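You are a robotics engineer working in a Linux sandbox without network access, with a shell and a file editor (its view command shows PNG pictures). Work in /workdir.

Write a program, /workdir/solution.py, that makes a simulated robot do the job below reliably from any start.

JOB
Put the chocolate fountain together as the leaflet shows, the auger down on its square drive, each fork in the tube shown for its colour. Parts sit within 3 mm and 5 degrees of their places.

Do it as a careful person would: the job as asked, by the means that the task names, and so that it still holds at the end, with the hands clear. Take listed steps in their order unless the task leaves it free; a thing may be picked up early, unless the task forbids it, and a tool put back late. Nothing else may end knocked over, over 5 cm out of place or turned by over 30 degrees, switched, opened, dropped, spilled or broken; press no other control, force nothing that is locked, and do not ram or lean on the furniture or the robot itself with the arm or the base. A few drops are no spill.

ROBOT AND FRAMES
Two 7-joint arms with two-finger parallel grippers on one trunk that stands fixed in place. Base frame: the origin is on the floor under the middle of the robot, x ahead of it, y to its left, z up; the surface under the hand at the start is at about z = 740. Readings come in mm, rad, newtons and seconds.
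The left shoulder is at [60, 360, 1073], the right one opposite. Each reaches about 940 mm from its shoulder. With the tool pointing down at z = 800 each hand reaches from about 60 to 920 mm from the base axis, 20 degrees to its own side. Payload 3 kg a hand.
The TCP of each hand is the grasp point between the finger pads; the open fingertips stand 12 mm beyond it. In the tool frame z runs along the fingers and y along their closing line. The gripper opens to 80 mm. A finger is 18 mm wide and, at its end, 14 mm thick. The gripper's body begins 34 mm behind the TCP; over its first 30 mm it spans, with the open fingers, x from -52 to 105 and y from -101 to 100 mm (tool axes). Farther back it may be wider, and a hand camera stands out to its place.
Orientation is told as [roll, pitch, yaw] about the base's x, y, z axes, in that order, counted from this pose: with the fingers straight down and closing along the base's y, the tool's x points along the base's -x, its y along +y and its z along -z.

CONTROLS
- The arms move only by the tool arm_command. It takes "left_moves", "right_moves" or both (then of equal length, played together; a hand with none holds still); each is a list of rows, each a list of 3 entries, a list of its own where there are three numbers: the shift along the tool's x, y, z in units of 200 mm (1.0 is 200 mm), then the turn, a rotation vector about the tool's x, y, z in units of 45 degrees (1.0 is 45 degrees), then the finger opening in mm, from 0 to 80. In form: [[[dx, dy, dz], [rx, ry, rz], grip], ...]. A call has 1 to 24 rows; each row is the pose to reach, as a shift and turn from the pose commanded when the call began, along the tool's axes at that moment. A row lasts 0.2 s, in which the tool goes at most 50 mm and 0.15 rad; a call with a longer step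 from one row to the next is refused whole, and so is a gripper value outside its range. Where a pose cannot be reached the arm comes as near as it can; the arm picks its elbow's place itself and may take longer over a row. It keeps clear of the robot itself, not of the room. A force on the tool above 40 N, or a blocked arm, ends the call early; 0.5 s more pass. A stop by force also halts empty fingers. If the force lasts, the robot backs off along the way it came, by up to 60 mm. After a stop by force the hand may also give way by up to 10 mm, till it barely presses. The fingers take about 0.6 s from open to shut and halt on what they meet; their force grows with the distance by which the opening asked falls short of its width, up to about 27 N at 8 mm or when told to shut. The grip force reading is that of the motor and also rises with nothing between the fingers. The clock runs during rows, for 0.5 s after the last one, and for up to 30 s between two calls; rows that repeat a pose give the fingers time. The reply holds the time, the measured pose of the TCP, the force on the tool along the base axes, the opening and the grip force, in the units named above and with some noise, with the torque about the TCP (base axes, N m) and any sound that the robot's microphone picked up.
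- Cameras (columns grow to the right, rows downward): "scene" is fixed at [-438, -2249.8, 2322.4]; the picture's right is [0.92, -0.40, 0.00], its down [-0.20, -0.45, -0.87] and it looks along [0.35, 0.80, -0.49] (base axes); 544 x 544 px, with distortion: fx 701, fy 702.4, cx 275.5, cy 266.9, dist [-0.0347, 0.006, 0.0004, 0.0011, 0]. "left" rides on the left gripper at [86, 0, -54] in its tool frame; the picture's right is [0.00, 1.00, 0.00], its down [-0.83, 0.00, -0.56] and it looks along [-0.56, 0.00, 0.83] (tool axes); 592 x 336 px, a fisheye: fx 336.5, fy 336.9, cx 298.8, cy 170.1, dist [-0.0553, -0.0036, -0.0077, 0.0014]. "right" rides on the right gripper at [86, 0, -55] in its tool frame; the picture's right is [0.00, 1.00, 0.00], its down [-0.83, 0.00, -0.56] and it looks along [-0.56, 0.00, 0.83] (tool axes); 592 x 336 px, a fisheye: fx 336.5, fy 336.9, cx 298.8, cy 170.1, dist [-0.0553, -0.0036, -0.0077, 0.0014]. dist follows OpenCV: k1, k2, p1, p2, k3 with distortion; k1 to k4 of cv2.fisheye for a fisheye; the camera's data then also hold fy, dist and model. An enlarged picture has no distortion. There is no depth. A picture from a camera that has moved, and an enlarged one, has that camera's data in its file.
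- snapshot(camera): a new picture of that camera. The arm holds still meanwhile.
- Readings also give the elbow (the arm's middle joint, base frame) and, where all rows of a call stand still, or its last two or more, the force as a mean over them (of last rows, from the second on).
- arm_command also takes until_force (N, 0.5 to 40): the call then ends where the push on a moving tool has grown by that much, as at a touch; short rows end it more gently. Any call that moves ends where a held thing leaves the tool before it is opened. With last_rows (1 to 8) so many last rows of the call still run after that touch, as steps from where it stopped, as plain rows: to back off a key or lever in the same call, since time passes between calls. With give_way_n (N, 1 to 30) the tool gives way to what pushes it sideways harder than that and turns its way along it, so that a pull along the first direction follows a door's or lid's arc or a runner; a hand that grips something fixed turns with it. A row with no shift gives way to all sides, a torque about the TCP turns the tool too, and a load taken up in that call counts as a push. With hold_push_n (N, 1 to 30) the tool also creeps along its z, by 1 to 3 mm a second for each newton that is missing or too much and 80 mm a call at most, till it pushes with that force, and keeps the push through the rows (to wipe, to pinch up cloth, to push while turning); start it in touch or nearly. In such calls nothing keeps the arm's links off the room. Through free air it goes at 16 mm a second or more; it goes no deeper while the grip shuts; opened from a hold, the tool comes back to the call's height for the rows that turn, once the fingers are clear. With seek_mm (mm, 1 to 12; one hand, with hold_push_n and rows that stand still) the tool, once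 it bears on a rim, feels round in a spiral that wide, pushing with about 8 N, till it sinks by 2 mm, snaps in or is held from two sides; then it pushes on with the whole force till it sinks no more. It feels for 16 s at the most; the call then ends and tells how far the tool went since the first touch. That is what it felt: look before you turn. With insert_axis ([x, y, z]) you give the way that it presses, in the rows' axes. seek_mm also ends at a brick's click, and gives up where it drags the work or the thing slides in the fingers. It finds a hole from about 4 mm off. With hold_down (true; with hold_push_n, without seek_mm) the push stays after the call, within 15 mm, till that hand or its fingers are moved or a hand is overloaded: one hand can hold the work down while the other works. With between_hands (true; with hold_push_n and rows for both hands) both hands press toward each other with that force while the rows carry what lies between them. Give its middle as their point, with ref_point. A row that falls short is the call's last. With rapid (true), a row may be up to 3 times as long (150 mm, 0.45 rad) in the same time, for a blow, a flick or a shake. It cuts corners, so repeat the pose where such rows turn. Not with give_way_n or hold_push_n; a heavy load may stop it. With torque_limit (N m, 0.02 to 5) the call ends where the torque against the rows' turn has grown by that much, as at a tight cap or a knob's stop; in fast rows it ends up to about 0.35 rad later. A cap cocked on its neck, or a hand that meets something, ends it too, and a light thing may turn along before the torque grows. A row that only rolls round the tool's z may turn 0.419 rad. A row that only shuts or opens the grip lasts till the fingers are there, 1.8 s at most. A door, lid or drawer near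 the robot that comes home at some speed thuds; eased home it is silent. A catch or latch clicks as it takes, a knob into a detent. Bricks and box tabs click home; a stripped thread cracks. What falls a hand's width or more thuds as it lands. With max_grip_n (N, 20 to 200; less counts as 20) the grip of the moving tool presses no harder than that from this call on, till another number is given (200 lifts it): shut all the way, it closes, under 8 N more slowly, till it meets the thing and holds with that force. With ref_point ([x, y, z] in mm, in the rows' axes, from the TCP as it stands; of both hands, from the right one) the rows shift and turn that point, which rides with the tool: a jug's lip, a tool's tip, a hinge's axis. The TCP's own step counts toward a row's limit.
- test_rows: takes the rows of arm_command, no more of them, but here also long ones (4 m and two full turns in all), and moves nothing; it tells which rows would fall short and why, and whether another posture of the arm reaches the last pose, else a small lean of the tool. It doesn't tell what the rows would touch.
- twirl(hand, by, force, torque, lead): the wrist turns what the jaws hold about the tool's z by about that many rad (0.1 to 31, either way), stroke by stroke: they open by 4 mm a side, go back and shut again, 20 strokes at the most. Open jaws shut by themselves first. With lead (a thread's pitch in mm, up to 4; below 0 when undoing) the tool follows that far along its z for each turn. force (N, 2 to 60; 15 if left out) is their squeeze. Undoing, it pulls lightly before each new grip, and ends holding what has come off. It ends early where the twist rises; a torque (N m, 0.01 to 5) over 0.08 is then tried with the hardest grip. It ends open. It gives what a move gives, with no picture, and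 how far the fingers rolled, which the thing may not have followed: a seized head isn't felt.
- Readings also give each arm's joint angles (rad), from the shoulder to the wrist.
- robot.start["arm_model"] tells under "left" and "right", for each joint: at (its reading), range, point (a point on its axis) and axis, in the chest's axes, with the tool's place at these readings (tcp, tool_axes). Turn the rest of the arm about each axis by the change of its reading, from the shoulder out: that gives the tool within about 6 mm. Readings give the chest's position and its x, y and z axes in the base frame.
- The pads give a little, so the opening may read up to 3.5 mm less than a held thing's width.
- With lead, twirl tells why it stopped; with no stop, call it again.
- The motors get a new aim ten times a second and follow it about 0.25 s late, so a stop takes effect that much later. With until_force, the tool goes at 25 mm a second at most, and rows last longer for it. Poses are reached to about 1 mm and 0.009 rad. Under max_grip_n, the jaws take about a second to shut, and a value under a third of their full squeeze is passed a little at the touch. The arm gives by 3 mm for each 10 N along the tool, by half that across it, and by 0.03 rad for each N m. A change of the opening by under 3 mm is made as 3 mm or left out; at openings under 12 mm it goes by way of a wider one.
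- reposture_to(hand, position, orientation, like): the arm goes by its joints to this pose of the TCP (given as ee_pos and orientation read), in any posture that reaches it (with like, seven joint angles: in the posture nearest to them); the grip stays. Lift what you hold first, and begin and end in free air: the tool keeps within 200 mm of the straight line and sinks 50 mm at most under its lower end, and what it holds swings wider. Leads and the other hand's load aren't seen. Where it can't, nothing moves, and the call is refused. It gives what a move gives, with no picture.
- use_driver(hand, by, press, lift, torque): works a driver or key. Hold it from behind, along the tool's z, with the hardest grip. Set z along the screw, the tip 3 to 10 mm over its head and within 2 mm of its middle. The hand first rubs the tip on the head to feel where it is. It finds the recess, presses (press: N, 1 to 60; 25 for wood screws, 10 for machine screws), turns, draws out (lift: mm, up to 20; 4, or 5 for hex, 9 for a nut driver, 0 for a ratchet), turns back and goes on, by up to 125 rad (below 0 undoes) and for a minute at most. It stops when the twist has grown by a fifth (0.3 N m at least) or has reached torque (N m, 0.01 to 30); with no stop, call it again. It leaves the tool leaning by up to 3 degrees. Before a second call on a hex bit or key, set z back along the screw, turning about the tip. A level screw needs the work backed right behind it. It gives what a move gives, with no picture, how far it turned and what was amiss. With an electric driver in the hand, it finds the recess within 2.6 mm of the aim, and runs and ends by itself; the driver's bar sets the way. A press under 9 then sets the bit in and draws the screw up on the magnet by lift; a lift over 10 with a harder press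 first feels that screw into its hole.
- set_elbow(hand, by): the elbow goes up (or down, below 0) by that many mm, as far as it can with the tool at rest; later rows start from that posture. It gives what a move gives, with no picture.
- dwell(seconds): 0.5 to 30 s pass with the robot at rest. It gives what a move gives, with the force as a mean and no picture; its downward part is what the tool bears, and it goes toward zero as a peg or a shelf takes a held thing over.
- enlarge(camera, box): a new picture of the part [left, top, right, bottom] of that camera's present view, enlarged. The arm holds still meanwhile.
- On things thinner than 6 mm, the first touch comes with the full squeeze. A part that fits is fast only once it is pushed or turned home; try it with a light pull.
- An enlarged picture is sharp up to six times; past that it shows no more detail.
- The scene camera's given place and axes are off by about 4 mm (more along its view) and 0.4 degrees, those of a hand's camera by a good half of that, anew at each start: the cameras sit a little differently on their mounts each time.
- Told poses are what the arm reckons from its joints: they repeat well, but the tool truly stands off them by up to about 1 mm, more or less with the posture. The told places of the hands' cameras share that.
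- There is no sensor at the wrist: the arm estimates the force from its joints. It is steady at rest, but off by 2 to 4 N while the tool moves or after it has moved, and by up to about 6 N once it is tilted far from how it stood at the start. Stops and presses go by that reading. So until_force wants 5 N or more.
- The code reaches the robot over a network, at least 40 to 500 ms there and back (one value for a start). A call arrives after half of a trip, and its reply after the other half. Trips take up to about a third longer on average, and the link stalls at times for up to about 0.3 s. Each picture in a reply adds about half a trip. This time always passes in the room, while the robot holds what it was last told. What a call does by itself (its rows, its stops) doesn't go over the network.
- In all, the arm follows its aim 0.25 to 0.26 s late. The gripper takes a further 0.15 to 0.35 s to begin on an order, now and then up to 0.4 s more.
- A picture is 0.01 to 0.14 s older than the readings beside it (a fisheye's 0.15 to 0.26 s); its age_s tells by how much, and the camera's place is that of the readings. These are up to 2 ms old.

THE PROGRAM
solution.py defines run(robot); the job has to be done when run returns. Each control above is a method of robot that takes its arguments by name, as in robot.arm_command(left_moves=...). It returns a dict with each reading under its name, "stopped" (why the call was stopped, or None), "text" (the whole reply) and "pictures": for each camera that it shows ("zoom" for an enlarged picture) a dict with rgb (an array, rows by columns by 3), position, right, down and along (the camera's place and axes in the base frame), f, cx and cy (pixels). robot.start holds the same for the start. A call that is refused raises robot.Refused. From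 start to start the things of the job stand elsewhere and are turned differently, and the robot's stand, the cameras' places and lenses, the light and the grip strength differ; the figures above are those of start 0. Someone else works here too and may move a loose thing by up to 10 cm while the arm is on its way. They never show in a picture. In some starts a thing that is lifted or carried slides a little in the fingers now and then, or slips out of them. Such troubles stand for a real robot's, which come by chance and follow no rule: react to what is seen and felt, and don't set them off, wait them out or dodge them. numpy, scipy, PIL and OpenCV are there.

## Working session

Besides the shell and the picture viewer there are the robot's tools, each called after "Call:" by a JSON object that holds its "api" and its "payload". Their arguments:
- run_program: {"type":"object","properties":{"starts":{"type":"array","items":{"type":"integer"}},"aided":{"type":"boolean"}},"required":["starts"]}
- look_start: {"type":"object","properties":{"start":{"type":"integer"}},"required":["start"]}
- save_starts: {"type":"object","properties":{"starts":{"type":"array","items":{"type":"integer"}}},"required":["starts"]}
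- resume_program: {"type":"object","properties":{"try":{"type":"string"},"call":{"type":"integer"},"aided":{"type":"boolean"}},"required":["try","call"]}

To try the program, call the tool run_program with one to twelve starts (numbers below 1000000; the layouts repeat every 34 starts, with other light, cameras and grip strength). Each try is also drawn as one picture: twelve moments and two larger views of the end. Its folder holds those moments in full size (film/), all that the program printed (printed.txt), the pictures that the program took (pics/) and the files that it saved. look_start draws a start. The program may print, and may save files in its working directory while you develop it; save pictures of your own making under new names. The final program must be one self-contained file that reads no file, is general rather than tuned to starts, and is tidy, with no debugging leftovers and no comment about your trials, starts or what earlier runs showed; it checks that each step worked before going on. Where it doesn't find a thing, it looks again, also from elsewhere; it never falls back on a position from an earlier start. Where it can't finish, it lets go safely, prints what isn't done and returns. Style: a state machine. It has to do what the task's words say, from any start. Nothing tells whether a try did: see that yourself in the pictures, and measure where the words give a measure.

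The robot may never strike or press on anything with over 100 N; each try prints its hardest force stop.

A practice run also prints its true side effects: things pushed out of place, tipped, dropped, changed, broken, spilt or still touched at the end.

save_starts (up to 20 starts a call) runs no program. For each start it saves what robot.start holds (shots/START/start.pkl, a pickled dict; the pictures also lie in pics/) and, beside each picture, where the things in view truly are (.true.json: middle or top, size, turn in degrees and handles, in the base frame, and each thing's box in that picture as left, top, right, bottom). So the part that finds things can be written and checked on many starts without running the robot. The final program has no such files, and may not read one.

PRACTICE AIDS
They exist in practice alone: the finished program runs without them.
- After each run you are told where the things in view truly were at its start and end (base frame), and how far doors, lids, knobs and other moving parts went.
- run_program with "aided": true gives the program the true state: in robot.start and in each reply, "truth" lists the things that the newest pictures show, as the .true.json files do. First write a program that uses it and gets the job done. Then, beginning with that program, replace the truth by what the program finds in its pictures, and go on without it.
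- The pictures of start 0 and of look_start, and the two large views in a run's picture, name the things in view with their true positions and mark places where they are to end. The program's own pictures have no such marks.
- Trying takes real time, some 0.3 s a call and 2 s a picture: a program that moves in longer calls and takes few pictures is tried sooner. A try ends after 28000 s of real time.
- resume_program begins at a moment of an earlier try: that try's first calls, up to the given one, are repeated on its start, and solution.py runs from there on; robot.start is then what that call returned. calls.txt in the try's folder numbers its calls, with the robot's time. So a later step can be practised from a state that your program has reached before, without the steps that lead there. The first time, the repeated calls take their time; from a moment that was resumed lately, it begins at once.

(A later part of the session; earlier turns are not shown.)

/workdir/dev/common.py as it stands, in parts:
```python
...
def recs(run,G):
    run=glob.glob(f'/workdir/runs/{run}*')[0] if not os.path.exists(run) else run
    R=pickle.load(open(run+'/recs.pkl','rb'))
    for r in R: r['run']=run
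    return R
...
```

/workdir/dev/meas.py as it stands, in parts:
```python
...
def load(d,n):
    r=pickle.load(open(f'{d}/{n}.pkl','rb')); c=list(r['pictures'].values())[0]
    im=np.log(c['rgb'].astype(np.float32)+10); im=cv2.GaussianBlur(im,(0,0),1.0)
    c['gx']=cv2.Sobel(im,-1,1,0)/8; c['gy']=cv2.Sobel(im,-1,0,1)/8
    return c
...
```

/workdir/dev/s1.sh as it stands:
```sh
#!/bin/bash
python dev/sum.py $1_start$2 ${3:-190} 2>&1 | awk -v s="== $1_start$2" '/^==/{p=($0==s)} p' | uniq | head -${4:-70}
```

```bash
cd /workdir; head -250 src/h_job.py
```

```text
# ----------------------------------------------------------------------------------- close looks

PLAIN = 0.42


def fit_upright(view, thing, reach=16.0, among=()):
    """An upright thing that stands at a known height."""
    return fit(view, thing, AXES * [reach, reach, 0.3], among=among)


def fit_auger(view, auger, shifts, turns, pivot, among):
    """The auger, whichever way its flight is turned."""
    spun = [auger.at(auger.top, auger.axes @ turned(angle)) for angle in range(0, 360, 30)]
    return best(fit(view, option, shifts, [*turns, 18 * auger.up], pivot, among) for option in spun)


def fit_potted(view, scene):
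    """The auger in its pot, in which it may lean. The pot is found anew if it shows."""
    pot = fit_upright(view, scene.pot)
    if is_plain(pot) and (is_plain(pot, 0.1) or norm(pot.thing.top - scene.pot.top) > 5):
        scene.pot = pot.thing
    auger = scene.in_pot()
    return fit_auger(view, auger, AXES * [2.5, 2.5, 0.5], 5 * AXES[:2], auger.foot + 35 * UP, [scene.pot])


def fit_lying_fork(view, fork):
    """A fork that lies flat. Till it has been seen from close by, it may point either way."""
    middle, yaw = fork.top - HANDLE_LENGTH / 2 * fork.up, bearing(-fork.up)
    options = [lying_fork(fork.colour, middle, yaw + flip, middle[2] - TABLE) for flip in ((0,) if fork.inspected else (0, 180))]
    return best(fit(view, option, option.axes.T * [[0.5], [10], [16]], [8 * UP], middle) for option in options)


def fit_loose(view, thing, scene):
    """A loose thing, near the place and in the pose in which it is thought to be."""
    if thing.kind == "fork" and abs(thing.tilt - 90) < 0.3:
        return fit_lying_fork(view, thing)
    if thing.kind == "auger" and thing.tilt < 10 and norm(thing.foot - scene.pot.foot) < 20:
        return fit_potted(view, scene)
    if thing.tilt < 0.3 and abs(thing.foot[2] - TABLE) < 1:
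        found = fit_upright(view, thing)
        others = [Thing(kind, thing.foot + KINDS[kind].height * UP) for kind in TIERS if thing.kind in TIERS and kind != thing.kind]
        return Fit(thing, 0.0) if any(fit_upright(view, other).score > found.score + 0.1 for other in others) else found
    turns = [5 * UP, 2 * leaning(thing.up)[:, 1], *[20 * thing.up] * (thing.kind in SLIM)]
    return fit(view, thing, AXES * [6, 6, 1.5], turns, thing.middle, scene.things())


def fit_across(views, thing, among):
    """A thing laid on several views in turn, each time across the line of sight."""
    scores = []
    for view, reach in zip(views * 2, np.linspace(4.0, 1.5, 2 * len(views))):
        across = frame_about(unit(thing.middle - view.place), AXES[0]).T[:2]
        turns = [*(reach * 60 / max(thing.shape.height, 40) * thing.axes.T[:2]), *[20 * thing.up] * (thing.kind in SLIM)]
        thing, score = fit(view, thing, reach * across, turns, thing.middle, among)
        scores.append(score)
    return Fit(thing, np.mean(scores[len(views):]))


def rested(thing):
    """The thing upright on the table, or a fork flat on its bed, if it is seen near to that."""
    options = [thing.at(np.r_[thing.middle[:2], TABLE + thing.shape.height], AXES)] * (thing.kind in HOLLOW)
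    options += [lying_fork(thing.colour, thing.top - HANDLE_LENGTH / 2 * thing.up, bearing(-thing.up), bed) for bed in FORK_BEDS if thing.colour]
    return next((option for option in options if abs(option.tilt - thing.tilt) < 6 and abs(option.middle[2] - thing.middle[2]) < 4.5), thing)


def locate(views, lead, scene):
    """A lost thing near a lead: just as the lead has it, or in any other pose. An odd pose has to show more plainly."""
    among, found = scene.things(), Search(views, lead, scene.things()).nearby(30.0)
    options = [lead, *(option.thing for option in found[:5] if option.score > 0.75 * found[0].score)]
    if lead.kind == "auger":
        options = [fit_auger(views[0], way, 3 * AXES, 3 * way.axes.T[:2], way.middle, among).thing
                   for option in options[:3] for way in (option, option.laid(option.middle, -option.up))]
        options += [way.at(way.top + turns * FLIGHT_PITCH * way.up) for way in options[2:] for turns in (-1, 1)]

    def oddity(thing):
        return 0.0 if thing.rests_on_table() or at_home(thing, scene.home(thing)) else 0.06 + 0.04 * (thing.tilt > 110)
    return best(Fit(thing, score - oddity(thing)) for thing, score in (fit_across(views, option, among) for option in options))


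def find_leads(before, plan, scene, thing):
    """Poses in which a lost thing may be, the likeliest first: those that it would have by design, then mere places."""
    known, home = scene.things(), scene.home(thing)
    leads = [home] if home and norm((home.top - thing.top)[:2]) < 50 else []
    if thing.kind == "auger":
        leads += [scene.in_pot()] * bool(norm((scene.pot.top - thing.top)[:2]) < 130)
    else:
        leads += find_forks(plan, [thing.colour], known) if thing.colour else find_parts(plan, [thing.kind], known)
    likeness = 0.3 + plan.share(12.0, lambda log: tint(log, thing.colour) > 0.1) if thing.colour else 1.0
    on_table, on_base = (blobs(plan, likeness * novelty(before, plan, things))[:3] for things in (known, known[1:]))
    for place in [*on_table, thing.middle[:2], *on_base]:
        if all(norm(place - lead.middle[:2]) > 35 for lead in leads):
            leads.append(thing.stood(place, tilted(thing.resting_tilts()[-1], 0.0)))
    return leads + [thing.laid(scene.base.top + 65 * heading(yaw) + 20 * UP, heading(yaw + 90)) for yaw in (0, 120, 240)]


def at_home(thing, home):
    return home is not None and norm(thing.top - home.top) < 3.5 and thing.tilt < 6


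def is_plain(found, beyond=0.0):
    """Whether enough of a thing's edges show. Those of the auger are white on white."""
    return found.score > PLAIN + beyond - 0.06 * (found.thing.kind == "auger")


def plain(found):
    if not is_plain(found):
        raise Trouble(f"the {found.thing.name} is not where it was")
    return found.thing


# ------------------------------------------------------------------------------------- the job

SURVEY_POSES = (("left", (540, 380, 1100, 0, 25)), ("left", (660, 330, 1080, 0, 0)), ("left", (560, 100, 1100, 0, 15)),
                ("right", (540, -250, 1100, 0, 25)), ("right", (660, -220, 1080, 0, 0)), ("right", (660, -20, 1060, 0, -10)))
LEAFLET_AREA = ((760, -300), (1000, 100))
ELSEWHERE = np.array([(0, 0, 0, 0, 0), (-30, 50, 30, 20, 0), (20, -50, 10, -20, 0), (-70, 0, 70, 0, -5)], float)
PECKS = np.array([0 * UP, 0 * UP, *(1.5 * heading(np.arange(0, 360, 90))), *(2.8 * heading(np.arange(30, 390, 60))),
                  *(4.5 * heading(np.arange(0, 360, 45)))])
SEATED, DRIVE_HEIGHT = 6.0, 12.0


class Job:
    """The state machine: each state does one thing, checks it, and returns the next state."""

    MOST_TROUBLES, MOST_STATES = 8, 90

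    def __init__(self, robot):
        self.rig, self.scene, self.faults = Rig(robot), Scene(), (Trouble, ValueError, robot.Refused)
        self.errand = self.first_views = self.leads = None
        self.troubles, self.states, self.moved = Counter(), Counter(), Counter()
        self.vantage = self.misses = 0
        self.calibrated = self.retried = False

    def run(self):
        state = self.survey
        while state:
            step = self.progress()
            self.states[step] += 1
            if self.troubles[step] >= self.MOST_TROUBLES or self.states[step] > self.MOST_STATES:
                return self.give_up()
            try:
                state = state()
            except self.faults as trouble:
                print(f"{state.__name__}: {trouble}")
                self.troubles[step] += 1
                state = self.recover

    def progress(self):
        return self.scene.built + len(self.scene.planted)

    # ------------------------------------------------------------------------------ finding out

    def survey(self):
        self.vantage = self.troubles[0]
        self.first_views = self.look_over()
        plan = Plan(self.first_views, *SURVEY_AREA, 1.5)
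        self.scene.base = find_base(plan)
        self.take_stock(plan)
        if not self.scene.pot or len(self.scene.missing()) > self.vantage:
            raise Trouble("not all of the kit is in sight")
        return self.read_leaflet

    def read_leaflet(self):
        scene, (low, high) = self.scene, np.array(LEAFLET_AREA, float)
        corners = leaflet_marks(np.array([(x, y, TABLE) for x, y in itertools.product(*zip(low, high))]))
        first, foot, _ = read_marks(self.rig.look("right", corners.reshape(-1, 3)), low, high)
        order, foot, score = read_marks(self.rig.look("right", leaflet_marks(foot), 30), foot[:2] - 15, foot[:2] + 15)
        if order != first or score < 0.3:
            raise Trouble("the leaflet's plan cannot be read")
        print("forks, from the base's +y to its -y:", ", ".join(order))
        scene.order, scene.room = order, Room(self.first_views, scene.things(), foot)
        return self.calibrate

    def calibrate(self):
        """Finds how each hand's camera sits on its mount, from several sights of the base."""
        rig, scene = self.rig, self.scene
        for hand in reversed(HANDS):
            sightings, middle = [], scene.base.top + 62 * scene.base.axes[:, 0]
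            for pose in plan_sights(scene, hand):
                self.travel(hand, pose, 80)
                view = rig.look_at(hand, scene.base)
                found = fit(view, scene.base, AXES * [10, 10, 8], [4 * UP], middle)
                found = fit(view, found.thing, AXES * 1.5, AXES * 1.0, middle)
                if found.score > PLAIN:
                    sightings.append((view, found.thing))
            if len(sightings) < 3:
                raise Trouble(f"the {hand} camera has too few sights of the base")
            rig.mount[hand], scene.base = solve_mount(sightings, scene.base)
        for view, (hand, _) in zip(self.first_views, SURVEY_POSES):
            view.remount(rig.mount[hand])
        self.take_stock(Plan(self.first_views, *SURVEY_AREA, 1.5))
        self.calibrated = True
        self.troubles.clear()
        return self.choose

    def look_over(self):
        """Views of the whole table: from other places after each miss, and from high enough."""
        views = []
        for hand, pose in SURVEY_POSES:
            options = shifted(pose + ELSEWHERE[(self.vantage + self.misses) % len(ELSEWHERE)], np.arange(0, 300, 20)[:, None] * UP)
            options = np.array([drawn_in(hand, option) for option in options])
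            self.travel(hand, options[np.argmax(self.scene.space().gap(whole_arm(hand, options, self.rig.balls(hand))) > 40)], 80)
            views.append(self.rig.look(hand))
        return views

    def take_stock(self, plan):
        scene = self.scene
        parts = find_parts(plan, ["pot", *(kind for kind, _ in STEPS if kind != "auger")], [scene.base])
        forks = find_forks(plan, COLOURS, [scene.base, *parts])
        scene.pot = next((part for part in parts if part.kind == "pot"), scene.pot)
        scene.loose = [part for part in parts if part.kind != "pot"] + forks + ([scene.in_pot()] if scene.pot else [])
        scene.rest = np.mean([thing.middle[:2] for thing in forks or [scene.base]], 0)

    def choose(self):
        scene, self.errand, self.retried = self.scene, None, False
        if scene.missing():
            return self.resurvey
        if not scene.wanted():
            return self.finish
        if scene.built < len(STEPS):
            self.errand = next_part(scene, self.moved)
        elif all(thing.inspected for thing in scene.loose):
            self.errand = next_fork(scene, self.moved)
        else:
            return self.inspect_forks
        if self.errand.score < -40:
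            scene.lose(self.errand.thing)
            raise Trouble(f"there is no way to take the {self.errand.thing.name}")
        return self.sight_tower if self.errand.purpose == "seat" else self.take

    def inspect_forks(self):
        scene = self.scene
        first = next(thing for thing in scene.loose if not thing.inspected)
        forks = [thing for thing in scene.loose if not thing.inspected and norm(thing.top - first.top) < 125]
        hand, pose = plan_looks(scene, np.mean([fork.middle for fork in forks], 0), 240)[0]
        self.travel(hand, pose, 80)
        for fork in forks:
            scene.lose(fork)
            view = self.rig.look(hand, (fork.top - HANDLE_LENGTH / 2 * fork.up)[None], fork.shape.height - HANDLE_LENGTH / 2)
            scene.add(plain(fit_loose(view, fork, scene)))
        return self.choose

    def sight_tower(self):
        """Looks at what the part goes on, with the hand turned as it will be then."""
        scene, hand, top = self.scene, self.errand.placer, self.scene.tower_top()
        self.travel(hand, backed(self.errand.drop), 80)
        seen = plain(fit_upright(self.rig.look_at(hand, top, among=scene.things()), top, 10, scene.things()))
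        scene.base = scene.base.at(np.r_[seen.top[:2], scene.base.top[2]])
        return self.take
```

```bash
cd /workdir; tail -n +251 src/h_job.py
```

```text
    # -------------------------------------------------------------------------------- handling

    def take(self):
        """Takes the errand's thing. Its place counts as unknown from the look till the fingers have it."""
        rig, scene, errand = self.rig, self.scene, self.errand
        hand, thing = errand.hand, errand.thing
        self.travel(hand, backed(errand.pick), errand.opening)
        scene.lose(thing)
        seen = plain(fit_loose(rig.look_at(hand, thing, *[scene.pot] * (thing.kind == "auger" and not thing.lying)), thing, scene))
        if norm(seen.top - thing.top) > 18:
            scene.add(seen)
            return self.choose
        standing = seen.kind in SLIM and seen.tilt < 7
        gripped = seen.at(seen.top, frame_about(UP, seen.axes[:, 0])) if standing else seen
        yaw = errand.pick[3] + seen.lying * wrap(bearing(seen.up) - bearing(thing.up))
        scene.shunned.append((hand, errand.pick))
        rig.grasp(hand, gripped, grips(gripped, [errand.style], np.array([yaw]))[0, 0], errand.style.width)
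        scene.shunned.pop()
        if standing:
            rig.go(hand, shifted(rig.pose(hand), (seen.foot - seen.top) * [1, 1, 0]), 5.0)
        rig.lift(hand, lift_off(scene.space(), rig.held(hand)))
        return self.carry_on()

    def carry_on(self):
        """The state that takes the errand on from a lifted load."""
        if self.rig.holder() != self.errand.placer:
            return self.hand_over
        return {"seat": self.seat, "plant": self.plant, "aside": self.put_aside}[self.errand.purpose]

    def fit_load(self, hand, eye):
        """The load of a hand as the camera of the hand eye shows it. It may have slid and swung between the pads."""
        held, (tcp, axes), among = self.rig.held(hand), self.rig.frame(hand), self.scene.things()
        view, across, options = self.rig.look_at(eye, held, among=among), 1.5 if eye == hand else 3.0, []
        side, ahead = axes[:, 1], np.cross(axes[:, 1], held.up)
        for slide, swing in ((4, 2), (12, 9), (20, 25)):
            shifts = [slide * held.up, across * side, (2.5 if eye == hand and held.tilt < 20 else min(slide, 10)) * ahead]
            found = fit(view, held, shifts, [swing * side, across * ahead, *[8 * held.up] * (held.kind == "auger")], tcp, among)
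            options.append(found._replace(score=found.score - 0.002 * swing))
        if held.kind == "fork" and eye != hand:
            views = [self.rig.look_at(hand, held), view]
            return best(fit_across(views, option.thing, among) for option in options)
        return best(options)

    def check_load(self, hand):
        self.rig.hold(hand, plain(self.fit_load(hand, hand)))

    def bring(self, hand, target, clear):
        """Carries the load to a height over its target. Tells the yaw in which to let it down."""
        yaw = self.errand.drop[3]
        poses = poses_for(self.rig.load[hand], target, placing_yaws(target, yaw))
        pose = poses[np.argmax(rate(self.scene.space(), hand, poses, release_opening(target), clear * UP) - 0.1 * np.abs(poses[:, 3] - yaw))]
        self.travel(hand, drawn_in(hand, shifted(pose, clear * UP)))
        return pose[3]

    def line_up(self, hand, target, clear):
        """Brings the load over its target, finds how it sits in the fingers and allows for that."""
        self.bring(hand, target, clear + 25)
        self.check_load(hand)
        return self.bring(hand, target, clear)

    def let_down(self, hand, target, yaw, height, force=8.0):
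        """Lowers the load from a height over its target till it touches. Tells how high it stays."""
        pose = poses_for(self.rig.load[hand], target, np.array(yaw))
        if pose[2] + height > self.rig.pose(hand)[2] + 1:
            self.rig.lift(hand, (pose[2] + height - self.rig.pose(hand)[2]) * UP)
        self.rig.settle(hand, shifted(pose, height * UP))
        self.rig.feel(hand, -(height + SEATED + 4) * UP, force)
        return self.rig.pose(hand)[2] - pose[2]

    def touch_down(self, hand, target, yaw, height, rest, force=8.0):
        """Like let_down. If the load stays neither at its target nor at rest over it, it may have slid, so it is looked at."""
        high = self.let_down(hand, target, yaw, height, force)
        if min(abs(high), abs(high - rest)) > 3 and high < rest + 10:
            self.check_load(hand)
        return self.rig.held(hand).foot[2] - target.foot[2]

    def peck(self, hand, target, yaw, clear, rest=0.0):
        """Feels about till the load sinks to its target, or to rest over it. Tells how high it stays."""
        height = clear
        for count, offset in enumerate(PECKS):
            high = self.touch_down(hand, target.at(target.top + offset), yaw, height, rest)
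            if -SEATED < high < rest + SEATED:
                return high
            if high < 0 and count > 0:
                break
            height = min(high + 5, clear)
            if count % 6 == 0:
                self.rig.lift(hand, (clear - high) * UP)
                self.check_load(hand)
                height = clear
        raise Trouble(f"the {target.name} does not go into its place")

    def seat(self):
        hand, target = self.errand.placer, self.scene.seat(self.scene.built)
        clear, self.errand = entry(self.scene, target, self.scene.built), self.errand._replace(target=target)
        high = self.peck(hand, target, self.line_up(hand, target, clear), clear, DRIVE_HEIGHT * (target.kind == "auger"))
        return self.turn_auger if high > SEATED else self.check_seated

    def turn_auger(self):
        """Turns the auger step by step till its socket drops over the square drive."""
        hand, target = self.errand.placer, self.errand.target
        held, yaw = self.rig.held(hand), self.rig.pose(hand)[3]
        target = target.at(np.r_[held.foot[:2], target.top[2]])
        square = wrap(bearing(target.axes[:, 0]) - bearing(held.axes[:, 0]), 90)
        for step in sorted(np.arange(-45, 45, 5.0), key=abs):
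            if self.touch_down(hand, target, yaw + wrap(square + step, 90), DRIVE_HEIGHT + 3, DRIVE_HEIGHT, 6.0) < SEATED:
                return self.check_seated
        raise Trouble("the auger does not drop on its drive")

    def hand_over(self):
        rig, giver, taker = self.rig, self.errand.hand, self.errand.placer
        style = top_style(self.errand.thing, self.errand.drop[4])
        give, take = plan_meeting(self.scene, giver, rig.load[giver], style)
        self.travel(giver, give)
        self.travel(taker, backed(take), style.width + 22, alone=False)
        seen = plain(self.fit_load(giver, taker))
        rig.hold(giver, seen)
        rig.grasp(taker, seen, grips(seen, [style], take[3:4])[0, 0], style.width)
        rig.let_go(giver)
        return self.carry_on()

    def plant(self):
        hand, colour = self.errand.placer, self.errand.thing.colour
        target, tube = self.scene.planted_fork(colour), self.scene.tube(colour)
        clear = entry(self.scene, target, self.scene.built)
        yaw = self.line_up(hand, target, clear + 8)
        target = target.at(plain(fit_upright(self.rig.look_at(hand, tube), tube, 12)).top + HANDLE_LENGTH * UP)
        self.errand = self.errand._replace(target=target)
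        self.peck(hand, target, yaw, clear)
        return self.check_seated

    def check_seated(self):
        hand, target, among = self.errand.placer, self.errand.target, self.scene.things()
        shown = target.at(target.top, frame_about(UP, self.rig.let_go(hand).axes[:, 0]))
        found = fit(self.rig.look_at(hand, shown, among=among), shown, AXES * [4, 4, 14], among=among)
        if not is_plain(found, -0.1) or not at_home(found.thing, target):
            raise Trouble(f"the {target.name} is not seen in its place")
        self.scene.tick_off(target)
        return self.choose

    def put_aside(self):
        hand, target = self.errand.placer, self.errand.target
        self.bring(hand, target, 40.0)
        found = self.fit_load(hand, hand)
        if is_plain(found, 0.05):
            self.rig.hold(hand, found.thing)
        self.let_down(hand, target, self.bring(hand, target, 20.0), 20.0, 6.0)
        self.moved[target.name] += 1
        left = self.rig.let_go(hand)
        if abs(target.tilt - target.resting_tilt()) < 1:
            self.scene.add(target.at(np.r_[left.top[:2], target.top[2]], frame_about(target.up, left.axes[:, 0])))
        else:
            self.scene.lose(left)
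        return self.choose

    def travel(self, hand, goal, opening=None, alone=True):
        """Takes a hand to a pose through free space; alone, with the other hand parked."""
        rig, other, laden = self.rig, OTHER[hand], bool(self.rig.load[hand])
        if alone and effort(rig.pose(other) - PARKED[other]) > 20:
            self.travel(other, PARKED[other], alone=False)
        space = self.scene.space(other=whole_arm(other, rig.pose(other), rig.balls(other)))
        for margin in (22.0, 10.0, 2.0):
            route = space.route(hand, rig.pose(hand), goal, rig.balls(hand), margin, laden)
            if route is not None:
                break
        else:
            raise Trouble(f"the {hand} hand finds no free way")
        for leg, end in enumerate(route):
            if opening is not None and leg == len(route) - 1:
                rig.grip[hand] = min(float(opening), 80.0)
            start = rig.pose(hand)
            for pose in np.linspace(start, end, 2 + int(max(effort(end - start) / 330, abs(end[3] - start[3]) / 55)))[1:]:
                rig.go(hand, pose)
                if space.gap(whole_arm(hand, pose, rig.balls(hand))) > 15:
                    rig.raise_elbow(hand)
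        if effort(goal - rig.pose(hand)) > 15:
            raise Trouble(f"the {hand} hand does not reach its place")

    # --------------------------------------------------------------------------- after trouble

    def recover(self):
        """Gets the hands clear of whatever they were at."""
        rig, space = self.rig, self.scene.space()
        if rig.last:
            self.scene.lose(rig.last)
        for hand in HANDS:
            if not rig.load[hand] and effort(rig.pose(hand) - PARKED[hand]) > 20:
                rig.fingers(hand, max(rig.opening(hand), rig.grip[hand], 20))
                here, back = space.gap(whole_arm(hand, np.array([rig.pose(hand), backed(rig.pose(hand))]), rig.balls(hand)))
                if back > min(here, 5) - 1:
                    rig.draw_back(hand)
        rig.last = None
        return self.relieve if rig.holder() else self.resurvey if self.calibrated else self.survey

    def resurvey(self):
        """Finds whether the base or the pot have been moved, and leads to what is lost."""
        scene, plan = self.scene, Plan(self.look_over(), *SURVEY_AREA, 1.5)
        scene.base = find_base(plan, scene.base)
        for pot in find_parts(plan, ["pot"], [thing for thing in scene.things() if thing.kind not in ("pot", "auger")]):
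            if norm(pot.top - scene.pot.top) > 6:
                scene.pot, scene.loose = pot, [thing for thing in scene.loose if thing.kind != "auger"]
        if not scene.missing():
            return self.choose
        self.leads = find_leads(Plan(self.first_views, *SURVEY_AREA, 1.5), plan, scene, scene.missing()[0])
        return self.search

    def search(self):
        """Looks closely at the next lead to a lost thing."""
        scene = self.scene
        if not self.leads:
            self.misses += 1
            raise Trouble(f"the {scene.missing()[0].name} is not in sight")
        lead, views = self.leads.pop(0), []
        for hand, pose in plan_looks(scene, lead.middle, (280, 330, 240)[self.misses % 3]):
            self.travel(hand, pose, 80)
            views.append(self.rig.look(hand, lead.middle[None], 60 + lead.shape.height / 2))
        found = locate(views, lead, scene)
        if is_plain(found, -0.03) and norm(found.thing.middle - lead.middle) > 0.5 * lead.shape.height + 10 and not found.thing.rests_on_table():
            self.leads.insert(0, found.thing)
            return self.search
        if not is_plain(found, 0.03):
            return self.search
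        if at_home(found.thing, scene.home(lead)):
            scene.tick_off(lead)
        else:
            scene.add(rested(found.thing))
        self.misses = 0
        return self.choose

    def relieve(self):
        """With a load in hand: tries once more with one that cannot stand by itself, and else puts it down."""
        hand = self.rig.holder()
        self.rig.lift(hand, lift_off(self.scene.space(), self.rig.held(hand)))
        if self.retried or self.rig.load[hand].kind not in SLIM:
            with contextlib.suppress(Trouble):
                self.errand = plan_relief(self.scene, hand, self.rig.load[hand])
        self.retried = True
        return self.carry_on()

    # ---------------------------------------------------------------------------------- endings

    def finish(self):
        for hand in HANDS:
            self.travel(hand, PARKED[hand], alone=False)
        print("the fountain is assembled")

    def give_up(self):
        """Puts down what is held, on bare table or else where it is, draws the hands back and tells what is left to do."""
        rig, hand = self.rig, self.rig.holder()
        with contextlib.suppress(*self.faults):
            if hand:
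                self.errand = plan_relief(self.scene, hand, rig.load[hand])
                self.put_aside()
        with contextlib.suppress(*self.faults):
            if rig.holder():
                rig.feel(hand, (TABLE - rig.pose(hand)[2]) * UP, 6.0)
                rig.let_go(hand)
        for hand in HANDS:
            with contextlib.suppress(*self.faults):
                self.travel(hand, PARKED[hand], alone=False)
        print("not done:", ", ".join(thing.name for thing in self.scene.wanted()) if self.scene.base else "the whole job")


def run(robot):
    Job(robot).run()
```

```bash
cd /workdir; dev/s1.sh 026 18 200 60; ls runs/026_start18; cat dev/sum.py
```

```text
== 026_start18
[86 t135] take aside crown left 19 pick[779. 41.5 772.1 -22.5 -8. ] drop[380. 30. 772.1 22.5 -8. ]
   STOP 105 stopped in row 3 (left hand): the force on the tool passed its limit at 46 N (the readings are from after the [[385.2, 27.2, 852.5]]
put_aside: the left arm was stopped: stopped in row 3 (left hand): the force on the tool passed its limit at 46 N (the readings are from after the stop); the commanded pose is now the measured one
   go#111 left [ 380.9 29.2 829.6 -107.1 -8.2] off 15.9 swivel -4 slack 20 q[0.47, 0.2, 0.32, 2.57, 0.22, 0.3, -1.3]
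   STOP 113 stopped in row 6 (left hand): the force on the tool passed its limit at 50 N (the readings are from after the [[381.6, 20.9, 845.4]]
put_aside: the left arm was stopped: stopped in row 6 (left hand): the force on the tool passed its limit at 50 N (the readings are from after the stop); the commanded pose is now the measured one
   STOP 115 stopped in row 4 (left hand): the force on the tool passed its limit at 40 N (the readings are from after the [[381.1, 24.5, 852.4]]
put_aside: the left arm was stopped: stopped in row 4 (left hand): the force on the tool passed its limit at 40 N (the readings are from after the stop); the commanded pose is now the measured one
   STOP 117 stopped in row 4 (left hand): the force on the tool passed its limit at 40 N (the readings are from after the [[380.3, 25.0, 852.2]]
put_aside: the left arm was stopped: stopped in row 4 (left hand): the force on the tool passed its limit at 40 N (the readings are from after the stop); the commanded pose is now the measured one
   STOP 119 stopped in row 3 (left hand): the force on the tool passed its limit at 40 N (the readings are from after the [[379.9, 25.8, 865.0]]
put_aside: the left arm was stopped: stopped in row 3 (left hand): the force on the tool passed its limit at 40 N (the readings are from after the stop); the commanded pose is now the measured one
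   STOP 121 stopped in row 4 (left hand): the force on the tool passed its limit at 40 N (the readings are from after the [[380.2, 26.9, 864.9]]
put_aside: the left arm was stopped: stopped in row 4 (left hand): the force on the tool passed its limit at 40 N (the readings are from after the stop); the commanded pose is now the measured one
   STOP 123 stopped in row 5 (left hand): the force on the tool passed its limit at 40 N (the readings are from after the [[382.0, 26.7, 852.1]]
put_aside: the left arm was stopped: stopped in row 5 (left hand): the force on the tool passed its limit at 40 N (the readings are from after the stop); the commanded pose is now the measured one
   STOP 125 stopped in row 4 (left hand): the force on the tool passed its limit at 40 N (the readings are from after the [[380.7, 27.5, 852.1]]
put_aside: the left arm was stopped: stopped in row 4 (left hand): the force on the tool passed its limit at 40 N (the readings are from after the stop); the commanded pose is now the measured one
[125 t208] give_up
   STOP 126 stopped in row 3 (left hand): the force on the tool passed its limit at 52 N (the readings are from after the [[382.0, 26.7, 851.1]]
not done: basin, riser, large tier, riser, medium tier, riser, small tier, auger, crown, red fork, yellow fork, green fork, blue fork
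calls.txt
film
film.png
log.txt
pics
printed.txt
recs.pkl
solution.py
import sys,glob,re
# prints only the noteworthy lines of the logs of a run
for d in sorted(glob.glob(f'/workdir/runs/{sys.argv[1]}*'),key=lambda d:int(d.split('start')[-1])):
    print('==',d.split('/')[-1]); last=None; shown=None; nd=0
    for l in open(d+'/log.txt'):
        l=l.rstrip(); show=False
        if l.startswith('['):
            if ' take ' in l: last=l
            show=' aside ' in l or 'give_up' in l or 'finish' in l; nd=0; state=l.split()[2]
            if show: shown=last
        elif 'fit#' in l:
            sc=float(re.search(r' (-?[01]\.\d\d) d',l).group(1)); m=re.search(r'ERR\[(.*?)\]',l); e=max(abs(float(x)) for x in m.group(1).split()) if m else 0
            d_=max(abs(float(x)) for x in re.search(r' d\[(.*?)\]',l).group(1).split())
            show=(sc<0.44 or e>3 or (d_>4 and state in('seat','plant','check_seated','put_aside','hand_over')) or d_>12) and state!='calibrate'
            l=l+' '+state
        elif 'locate#' in l or 'EMUL' in l: show=True
        elif 'leads' in l or 'SOUND' in l or 'has slipped' in l: show=False
        elif 'down#' in l: nd+=1; show=nd>1 or abs(float(l.split()[2]))>2.5
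        elif 'go#' in l: show=float(l.split('off')[1].split()[0])>5 or abs(float(l.split('swivel')[1].split()[0]))>50
        else: show=not l.startswith(('forks,','   mounts','    (array'))
        if show:
            if last is not shown: print(re.sub(r' +',' ',last)[:130]); shown=last
            print(re.sub(r'(?<=\S) +',' ',l)[:int(sys.argv[2]) if len(sys.argv)>2 else 150])
```

```bash
cd /workdir; head -40 runs/026_start18/log.txt | cut -c1-260; cat runs/026_start18/printed.txt | cut -c1-1500; sed -n 85,110p runs/026_start18/calls.txt | cut -c1-250
```

```text
[0 t0] survey
    (array([543.5,  -8. ]), -18) basin[550 238] large[545 442] crown[773  40] riser[ 438 -284] riser[772 -89] riser[ 851 -230] small[736 181] medium[842 397] red[ 570 -271] yellow[ 555 -202] green[ 576 -306] blue[ 562 -236] auger[761 276]
[25 t31] read_leaflet
forks, from the base's +y to its -y: blue, green, yellow, red
[29 t44] calibrate
   fit#33 base 0.73 d[ 0.1 -0.  -0.1] up[0.1 0.1] 2nd 0.72 ERR[ 0.4  4.4 -1.5] tilt0 dyaw-0.5
   fit#40 base 0.75 d[-0.   0.1  0.4] up[0.2 0.3] 2nd 0.75 ERR[-2.3  1.2 -1.2] tilt0 dyaw-0.5
   fit#44 base 0.76 d[ 1.2 -0.  -1.2] up[0. 0.] 2nd 0.75 ERR[-2.   0.6 -1.2] tilt0 dyaw-0.4
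   fit#49 base 0.75 d[0.  0.1 0.2] up[0.1 0.1] 2nd 0.75 ERR[ 1.1  0.3 -0.7] tilt0 dyaw-0.4
   fit#55 base 0.80 d[ 4.7  2.4 -1.6] up[0. 0.] 2nd 0.79 ERR[ 1.5  2.9 -1.6] tilt0 dyaw-0.4
   fit#68 base 0.82 d[-0.  -0.  -0.1] up[-0.   0.1] 2nd 0.81 ERR[ 3.1  3.9 -2. ] tilt0 dyaw-0.5
   fit#71 base 0.82 d[ 2.2  2.9 -2. ] up[0. 0.] 2nd 0.82 ERR[ 1.8  5.1 -2. ] tilt0 dyaw-0.4
   fit#76 base 0.72 d[-2.1  0.  -2.2] up[0. 0.] 2nd 0.72 ERR[-2.5  2.2 -2.2] tilt0 dyaw-0.8
   fit#79 base 0.76 d[ 0.1  0.1 -0.1] up[-0.  -0.1] 2nd 0.75 ERR[-2.7  1.2 -2.2] tilt0 dyaw-0.4
   fit#86 base 0.77 d[ 3.7 -1.4 -1.6] up[0. 0.] 2nd 0.77 ERR[ 3.3  0.8 -1.6] tilt0 dyaw-0.6
   mounts {'left': [2.81, 0.92, -2.0, -0.11, 0.07, 0.04], 'right': [-1.41, 1.79, 0.01, -0.07, 0.07, -0.02]} [547.3  -6.5 840. ] -19.522227180074555 left 580.0 edge 242.0 far 1019.5999999999954
[86 t135] take aside crown left 19 pick[779.   41.5 772.1 -22.5  -8. ] drop[380.   30.  772.1  22.5  -8. ]
   fit#92 crown 0.58 d[0.1 1.9 0.1] up[0. 0.] ERR[1.1 0.4 0.6] tilt0
[99 t166] put_aside
   STOP 105 stopped in row 3 (left hand): the force on the tool passed its limit at 46 N (the readings are from after the  [[385.2, 27.2, 852.5]]
put_aside: the left arm was stopped: stopped in row 3 (left hand): the force on the tool passed its limit at 46 N (the readings are from after the stop); the commanded pose is now the measured one
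[105 t176] recover
[105 t176] relieve
[106 t178] put_aside
   go#111 left [ 380.9   29.2  829.6 -107.1   -8.2] off 15.9 swivel -4 slack 20 q[0.47, 0.2, 0.32, 2.57, 0.22, 0.3, -1.3]
   STOP 113 stopped in row 6 (left hand): the force on the tool passed its limit at 50 N (the readings are from after the  [[381.6, 20.9, 845.4]]
put_aside: the left arm was stopped: stopped in row 6 (left hand): the force on the tool passed its limit at 50 N (the readings are from after the stop); the commanded pose is now the measured one
[113 t190] recover
[113 t190] relieve
[114 t192] put_aside
   STOP 115 stopped in row 4 (left hand): the force on the tool passed its limit at 40 N (the readings are from after the  [[381.1, 24.5, 852.4]]
put_aside: the left arm was stopped: stopped in row 4 (left hand): the force on the tool passed its limit at 40 N (the readings are from after the stop); the commanded pose is now the measured one
[115 t193] recover
[115 t193] relieve
[116 t195] put_aside
   STOP 117 stopped in row 4 (left hand): the force on the tool passed its limit at 40 N (the readings are from after the  [[380.3, 25.0, 852.2]]
put_aside: the left arm was stopped: stopped in row 4 (left hand): the force on the tool passed its limit at 40 N (the readings are from after the stop); the commanded pose is now the measured one
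[117 t196] recover
[117 t196] relieve
[118 t198] put_aside
END progress 0 troubles {0: 8} calls 134 cpu 27 t 222.9
85 134.8 s dwell
86 134.8 s enlarge
87 148.8 s arm_command
88 151.2 s arm_command
89 153.2 s arm_command
90 154.5 s arm_command
91 155.6 s dwell
92 155.7 s enlarge
93 156.7 s arm_command
94 157.4 s arm_command
95 158.2 s arm_command
96 159.0 s arm_command
97 162.1 s arm_command
98 164.0 s arm_command
99 165.6 s arm_command
100 167.0 s arm_command
101 169.0 s arm_command
102 171.0 s arm_command
103 172.3 s reposture_to
104 175.0 s arm_command
105 176.2 s arm_command
106 177.8 s arm_command
107 180.2 s arm_command
108 181.3 s reposture_to
109 183.7 s arm_command
110 184.8 s reposture_to
```

View /workdir/runs/026_start18/film.png

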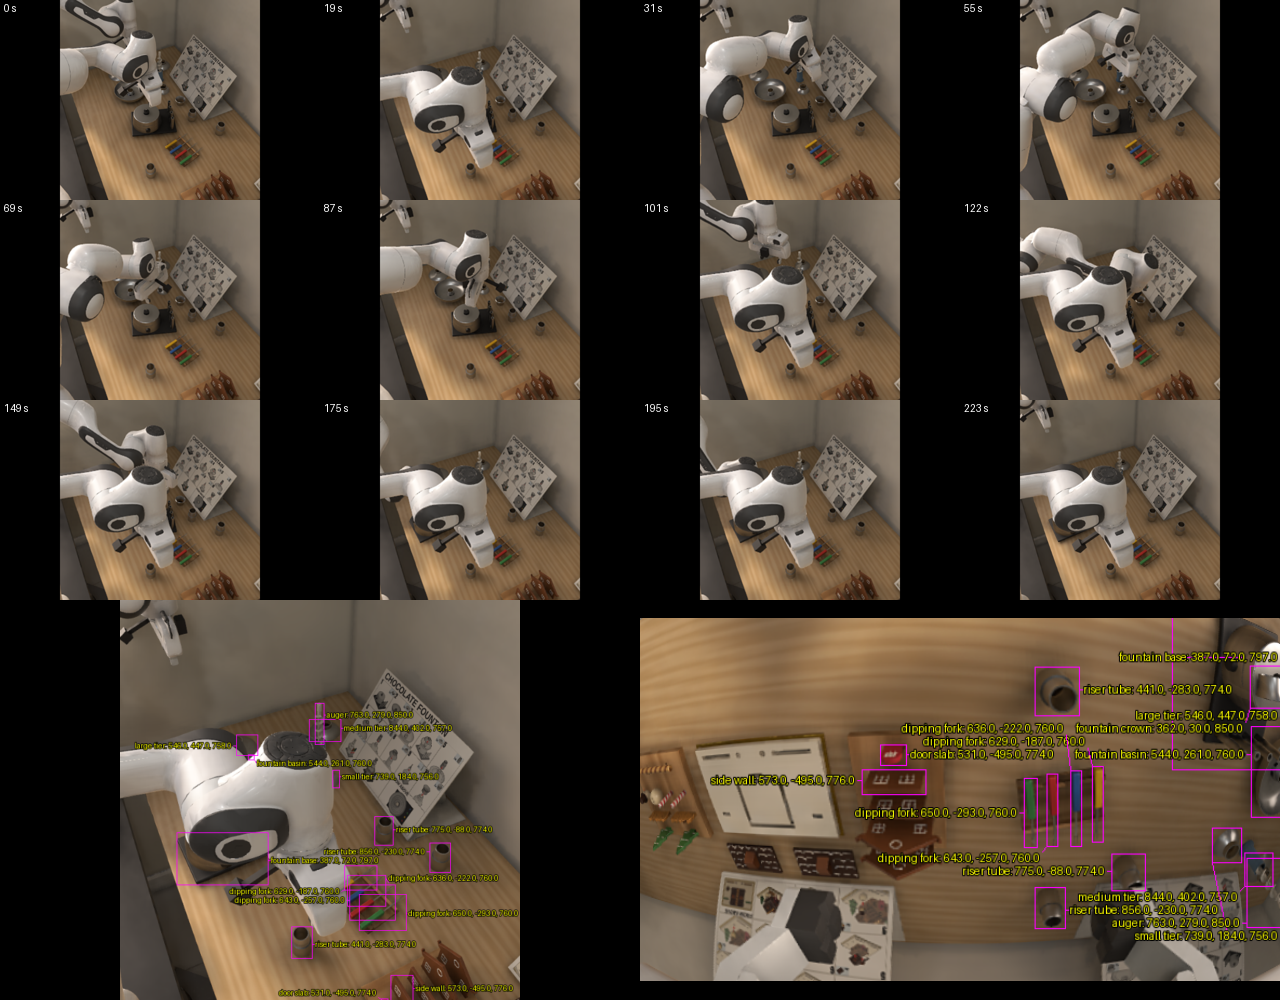

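```bash
cd /workdir; ls runs/026_start18/film runs/026_start18/pics | head -60; python -c "
import pickle
R=pickle.load(open('runs/026_start18/recs.pkl','rb'))
for r in R:
    print(r['n'],r['state'],[(t['name'],t['centre'],t['yaw']) for t in r['pic']['truth'] if 'base' in t['name']])
"; sed -n 40,80p runs/026_start18/log.txt | cut -c1-200
```

```text
runs/026_start18/film:
00_0s.png
01_19s.png
02_31s.png
03_55s.png
04_69s.png
05_87s.png
06_101s.png
07_122s.png
08_149s.png
09_175s.png
10_195s.png
11_223s.png

runs/026_start18/pics:
000_left.json
000_left.png
000_right.json
000_right.png
000_scene.json
000_scene.png
006_left.json
006_left.png
009_left.json
009_left.png
014_left.json
014_left.png
021_right.json
021_right.png
025_right.json
025_right.png
030_right.json
030_right.png
033_zoom.json
033_zoom.png
035_zoom.json
035_zoom.png
040_zoom.json
040_zoom.png
049_zoom.json
049_zoom.png
053_zoom.json
053_zoom.png
059_zoom.json
059_zoom.png
067_zoom.json
067_zoom.png
084_zoom.json
084_zoom.png
087_zoom.json
087_zoom.png
093_zoom.json
093_zoom.png
097_zoom.json
097_zoom.png
105_zoom.json
105_zoom.png
112_zoom.json
112_zoom.png
33 calibrate [('fountain base', [577.0, -19.0, 797.0], -19.0)]
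40 calibrate [('fountain base', [577.0, -19.0, 797.0], -19.0)]
44 calibrate [('fountain base', [577.0, -19.0, 797.0], -19.0)]
49 calibrate [('fountain base', [577.0, -19.0, 797.0], -19.0)]
55 calibrate [('fountain base', [577.0, -19.0, 797.0], -19.0)]
68 calibrate [('fountain base', [577.0, -19.0, 797.0], -19.0)]
71 calibrate [('fountain base', [577.0, -19.0, 797.0], -19.0)]
76 calibrate [('fountain base', [577.0, -19.0, 797.0], -19.0)]
79 calibrate [('fountain base', [577.0, -19.0, 797.0], -19.0)]
86 calibrate [('fountain base', [577.0, -19.0, 797.0], -19.0)]
92 take [('fountain base', [526.0, 57.0, 797.0], -25.0)]
[118 t198] put_aside
   STOP 119 stopped in row 3 (left hand): the force on the tool passed its limit at 40 N (the readings are from after the  [[379.9, 25.8, 865.0]]
put_aside: the left arm was stopped: stopped in row 3 (left hand): the force on the tool passed its limit at 40 N (the readings are from after the stop); the commanded pose is now the measured one
[119 t199] recover
[119 t199] relieve
[120 t200] put_aside
   STOP 121 stopped in row 4 (left hand): the force on the tool passed its limit at 40 N (the readings are from after the  [[380.2, 26.9, 864.9]]
put_aside: the left arm was stopped: stopped in row 4 (left hand): the force on the tool passed its limit at 40 N (the readings are from after the stop); the commanded pose is now the measured one
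[121 t202] recover
[121 t202] relieve
[122 t203] put_aside
   STOP 123 stopped in row 5 (left hand): the force on the tool passed its limit at 40 N (the readings are from after the  [[382.0, 26.7, 852.1]]
put_aside: the left arm was stopped: stopped in row 5 (left hand): the force on the tool passed its limit at 40 N (the readings are from after the stop); the commanded pose is now the measured one
[123 t205] recover
[123 t205] relieve
[124 t206] put_aside
   STOP 125 stopped in row 4 (left hand): the force on the tool passed its limit at 40 N (the readings are from after the  [[380.7, 27.5, 852.1]]
put_aside: the left arm was stopped: stopped in row 4 (left hand): the force on the tool passed its limit at 40 N (the readings are from after the stop); the commanded pose is now the measured one
[125 t208] give_up
[125 t208] put_aside
   STOP 126 stopped in row 3 (left hand): the force on the tool passed its limit at 52 N (the readings are from after the  [[382.0, 26.7, 851.1]]
not done: basin, riser, large tier, riser, medium tier, riser, small tier, auger, crown, red fork, yellow fork, green fork, blue fork
```

```bash
cd /workdir; dev/s1.sh 026 16 200 70; dev/s1.sh 026 24 200 70
```

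```text
== 026_start16
[341 t558] take seat auger left 19 pick[774.5 349. 950.4 0. -20. ] drop[ 641.7 30.7 1041.4 -30. -20. ]
   down#363 high 12.8 foot-off [ 2.9 -1. ] yaw -30 F[1.5, 0.8, 2.3]
[414 t670] take plant red fork right 14 pick[ 677.6 -245.2 766.2 172.8 0. ] drop[589.3 -98.8 899. 52.3 0. ]
   fit#468 red fork 0.88 d[-0.6 -0.5 3.2] up[0. 0.] ERR[-0.4 0.6 3.2] tilt0 check_seated
[468 t760] take plant green fork right 13 pick[ 673.3 -281.3 766.3 173.1 0. ] drop[665.2 -95.7 899. 62.3 0. ]
   fit#480 green fork 0.74 d[-3.3 0.3 -0.1] up173.0 ERR[-3.2 0.3 -0.2] tilt90 take
   fit#521 tube 0.85 d[-0.2 2.9 0. ] up[0. 0.] ERR[1.8 3.5 0. ] tilt0 plant
[530 t864] take aside blue fork right 5 pick[ 689.5 -210.7 769.4 -14.3 30. ] drop[420. -36. 755.9 -90. 30. ]
[560 t916] take plant blue fork left 18 pick[417.3 -35.9 754.4 75. 10. ] drop[703.2 -94.2 899. 92.3 0. ]
   STOP 583 stopped in row 10 (left hand): the arm was blocked (forearm on something outside); the commanded pose is now t [[489.7, 105.2, 1036.4]]
hand_over: the left arm was stopped: stopped in row 10 (left hand): the arm was blocked (forearm on something outside); the commanded pose is now the measured one
   STOP 585 stopped in row 2 (left hand): the arm was blocked; the commanded pose is now the measured one [[484.3, 93.1, 1060.1]]
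hand_over: the left arm was stopped: stopped in row 2 (left hand): the arm was blocked; the commanded pose is now the measured one
   fit#594 blue fork 0.78 d[ 0.7 1.9 -5. ] up30.0 2nd 0.76 ERR[ 4.1 3.2 -4.9] tilt89 put_aside
   down#598 high -5.4 foot-off [0.3 0.3] yaw 30 F[2.5, 1.6, 2.5]
[600 t988] take plant blue fork left 24 pick[439.3 -38.7 753. 30. 0. ] drop[703.2 -94.2 899. 92.3 0. ]
   fit#603 blue fork 0.79 d[-0.6 -0.3 -0.1] up30.0 ERR[4.6 4. 0.4] tilt90 take
   STOP 613 stopped in row 10 (left hand): the arm was blocked (forearm on something outside); the commanded pose is now t [[484.1, 136.4, 1010.2]]
hand_over: the left arm was stopped: stopped in row 10 (left hand): the arm was blocked (forearm on something outside); the commanded pose is now the measured one
   STOP 615 stopped in row 3 (left hand): the arm was blocked (forearm on something outside); the commanded pose is now th [[495.4, 116.7, 1028.9]]
hand_over: the left arm was stopped: stopped in row 3 (left hand): the arm was blocked (forearm on something outside); the commanded pose is now the measured one
   STOP 616 stopped in row 3 (left hand): the arm was blocked (forearm on something outside); the commanded pose is now th [[495.6, 112.4, 1033.8]]
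relieve: the left arm was stopped: stopped in row 3 (left hand): the arm was blocked (forearm on something outside); the commanded pose is now the measured one
   STOP 617 stopped in row 3 (left hand): the arm was blocked (forearm on something outside); the commanded pose is now th [[499.0, 110.8, 1039.6]]
relieve: the left arm was stopped: stopped in row 3 (left hand): the arm was blocked (forearm on something outside); the commanded pose is now the measured one
   STOP 618 stopped in row 3 (left hand): the arm was blocked (forearm on something outside); the commanded pose is now th [[501.4, 110.0, 1044.0]]
relieve: the left arm was stopped: stopped in row 3 (left hand): the arm was blocked (forearm on something outside); the commanded pose is now the measured one
   STOP 619 stopped in row 3 (left hand): the arm was blocked; the commanded pose is now the measured one [[503.5, 108.0, 1049.3]]
relieve: the left arm was stopped: stopped in row 3 (left hand): the arm was blocked; the commanded pose is now the measured one
[619 t1020] give_up
   fit#629 blue fork 0.71 d[-3. 0.1 1. ] up30.4 2nd 0.69 ERR[ 3.1 2.2 -2.1] tilt90 put_aside
not done: yellow fork, blue fork
== 026_start24
[85 t134] take aside crown left 21 pick[ 816.5 41.5 773.1 -180. 17. ] drop[420. -50. 773.1 -45. 17. ]
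[290 t443] take seat riser right 1 pick[ 948.5 -264.5 801.7 -157.5 48. ] drop[ 626.7 28.6 1014.7 112.5 48. ]
   fit#325 riser 0.80 d[-0.3 -0. -0.8] up[ 0.7 -4. ] 2nd 0.76 ERR[-1.2 3.1 -1.3] tilt0 seat
   down#331 high 12.8 foot-off [-0.4 -0.1] yaw 112 F[-1.3, 0.4, -3.7]
   fit#334 riser 0.82 d[ 0.1 0.2 -0.3] up[ 0.7 -2.4] 2nd 0.81 ERR[-0.8 4.3 -1.6] tilt3 seat
   down#335 high 11.4 foot-off [-0.6 0.4] yaw 112 F[-1.6, 0.9, -1.5]
   down#341 high -1.3 foot-off [1.9 0.4] yaw 112 F[0.2, 1.2, 0.6]
[390 t592] take seat auger left 14 pick[863. 290.5 951. 7.5 -35. ] drop[ 628.3 27.2 1042. -52.5 -35. ]
   fit#396 pot 0.25 d[6.3 1.2 0. ] up[0. 0.] ERR[4.3 0.7 0.5] tilt0 take
   down#413 high 113.4 foot-off [ 1. -0.4] yaw -52 F[-0.4, 2.2, 3.2]
   down#421 high 113.5 foot-off [-0.1 -0.2] yaw -52 F[-0.9, 2.5, 2.2]
   down#427 high 113.4 foot-off [ 1.2 -0.2] yaw -52 F[-0.9, 0.1, 1.4]
   down#433 high 54.3 foot-off [-0.4 2.1] yaw -52 F[-1.0, 1.2, -0.1]
   down#436 high 13.7 foot-off [-1.2 1.6] yaw -52 F[-1.6, 1.3, 1.7]
check_seated: the auger is not seen in its place
    locate#478 auger lead[628.3 26. 941.5] -> 0.55 [627.3 32. 942.7] tilt 1 ERR[-0.7 4. 1.7] tilt0 cpu 21
[604 t922] take plant green fork right 13 pick[ 649. -269.7 766.4 177.9 0. ] drop[ 655.6 -95.3 899. -216.4 0. ]
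   fit#616 green fork 0.75 d[-4. 0.7 -0.1] up177.6 ERR[-4. 0.8 -0.2] tilt90 take
[668 t1023] take plant yellow fork left -6 pick[ 604.7 -159.9 768.2 -159.9 60. ] drop[617.7 -97.7 901.9 33.6 -30. ]
take: the fingers have not caught the yellow fork
    locate#723 yellow fork lead[ 707.1 -174.9 760. ] -> 0.74 [ 705.7 -174.2 760.5] tilt 90 ERR[-1.3 0.8 0.5] tilt90 cpu 6
[731 t1125] take aside blue fork right 9 pick[ 631.5 -196.9 768.9 -47.3 24. ] drop[420. -8. 755.6 -90. 24. ]
   fit#736 blue fork 0.58 d[ 7.1 2.2 -0. ] up175.8 ERR[-10.6 0.2 -0.2] tilt90 take
   fit#749 blue fork 0.37 d[ -1.4 -21.7 -6.1] up90.3 2nd 0.20 ERR[-1.4 -1.8 4.5] tilt91 put_aside
[753 t1164] take plant blue fork left 18 pick[419.7 -36.1 754.4 67.5 10. ] drop[693.5 -92.9 899. 93.6 0. ]
   fit#765 blue fork 0.80 d[ 0.9 -16.3 -0.2] up90.0 ERR[-1.3 2.7 0.3] tilt90 take
   STOP 777 stopped in row 10 (left hand): the arm was blocked (forearm on something outside); the commanded pose is now t [[490.5, 106.7, 1036.9]]
hand_over: the left arm was stopped: stopped in row 10 (left hand): the arm was blocked (forearm on something outside); the commanded pose is now the measured one
   STOP 779 stopped in row 2 (left hand): the arm was blocked; the commanded pose is now the measured one [[495.7, 95.6, 1063.0]]
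hand_over: the left arm was stopped: stopped in row 2 (left hand): the arm was blocked; the commanded pose is now the measured one
   fit#786 blue fork 0.77 d[ 2.8 6.6 -9.8] up59.9 2nd 0.74 ERR[ 3.2 7.3 -8.7] tilt90 put_aside
   down#792 high -8.5 foot-off [-0.1 0.1] yaw 60 F[0.0, 1.2, 3.1]
[794 t1231] take plant blue fork left 23 pick[427.3 -38. 754.4 60. 10. ] drop[693.5 -92.9 899. 93.6 0. ]
   fit#797 blue fork 0.83 d[-2.7 -4.3 -0.1] up60.2 ERR[0.9 3.5 0.4] tilt90 take
   STOP 807 stopped in row 10 (left hand): the arm was blocked (forearm on something outside); the commanded pose is now t [[490.3, 105.1, 1038.0]]
hand_over: the left arm was stopped: stopped in row 10 (left hand): the arm was blocked (forearm on something outside); the commanded pose is now the measured one
   STOP 809 stopped in row 2 (left hand): the arm was blocked; the commanded pose is now the measured one [[495.3, 93.2, 1063.0]]
hand_over: the left arm was stopped: stopped in row 2 (left hand): the arm was blocked; the commanded pose is now the measured one
   STOP 810 stopped in row 4 (left hand): the arm was blocked; the commanded pose is now the measured one [[498.4, 87.3, 1075.7]]
relieve: the left arm was stopped: stopped in row 4 (left hand): the arm was blocked; the commanded pose is now the measured one
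   fit#818 blue fork 0.78 d[ 0. 2.3 -3.6] up60.2 2nd 0.74 ERR[ 1.6 5.3 -5. ] tilt90 put_aside
   down#824 high -4.0 foot-off [ 0.8 -0.3] yaw 60 F[0.0, 1.5, 2.7]
[826 t1279] take plant blue fork left 23 pick[427.4 -37.9 754.4 60. 10. ] drop[693.5 -92.9 899. 93.6 0. ]
   fit#829 blue fork 0.82 d[-1.9 -0.1 -0.1] up60.4 ERR[0.9 3.6 0.4] tilt90 take
   STOP 842 stopped in row 10 (left hand): the arm was blocked; the commanded pose is now the measured one [[487.8, 106.1, 1035.7]]
hand_over: the left arm was stopped: stopped in row 10 (left hand): the arm was blocked; the commanded pose is now the measured one
   go#843 left [ 492.3 93.8 1062.7 -69.5 -54. ] off 10.5 swivel -46 slack 50 q[1.7, -0.79, -1.34, 2.71, -0.38, 0.03, -0.63]
   STOP 844 stopped in row 3 (left hand): the arm was blocked; the commanded pose is now the measured one [[483.9, 93.3, 1057.8]]
hand_over: the left arm was stopped: stopped in row 3 (left hand): the arm was blocked; the commanded pose is now the measured one
[844 t1309] give_up
   STOP 845 stopped in row 2 (left hand): the arm was blocked; the commanded pose is now the measured one [[486.3, 94.1, 1057.6]]
   STOP 847 stopped in row 1 (left hand): the arm was blocked (forearm on something outside); the commanded pose is now th [[488.0, 97.5, 1049.8]]
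   STOP 848 stopped in row 3 (left hand): the arm was blocked (forearm on something outside); the commanded pose is now th [[483.9, 93.0, 1054.8]]
   go#849 left [ 441.9 246.5 1102.4 -34.9 -27.4] off 11.2 swivel -23 slack 41 q[0.75, -0.85, -0.52, 2.81, -0.39, 0.67, -0.05]
not done: yellow fork, blue fork
```

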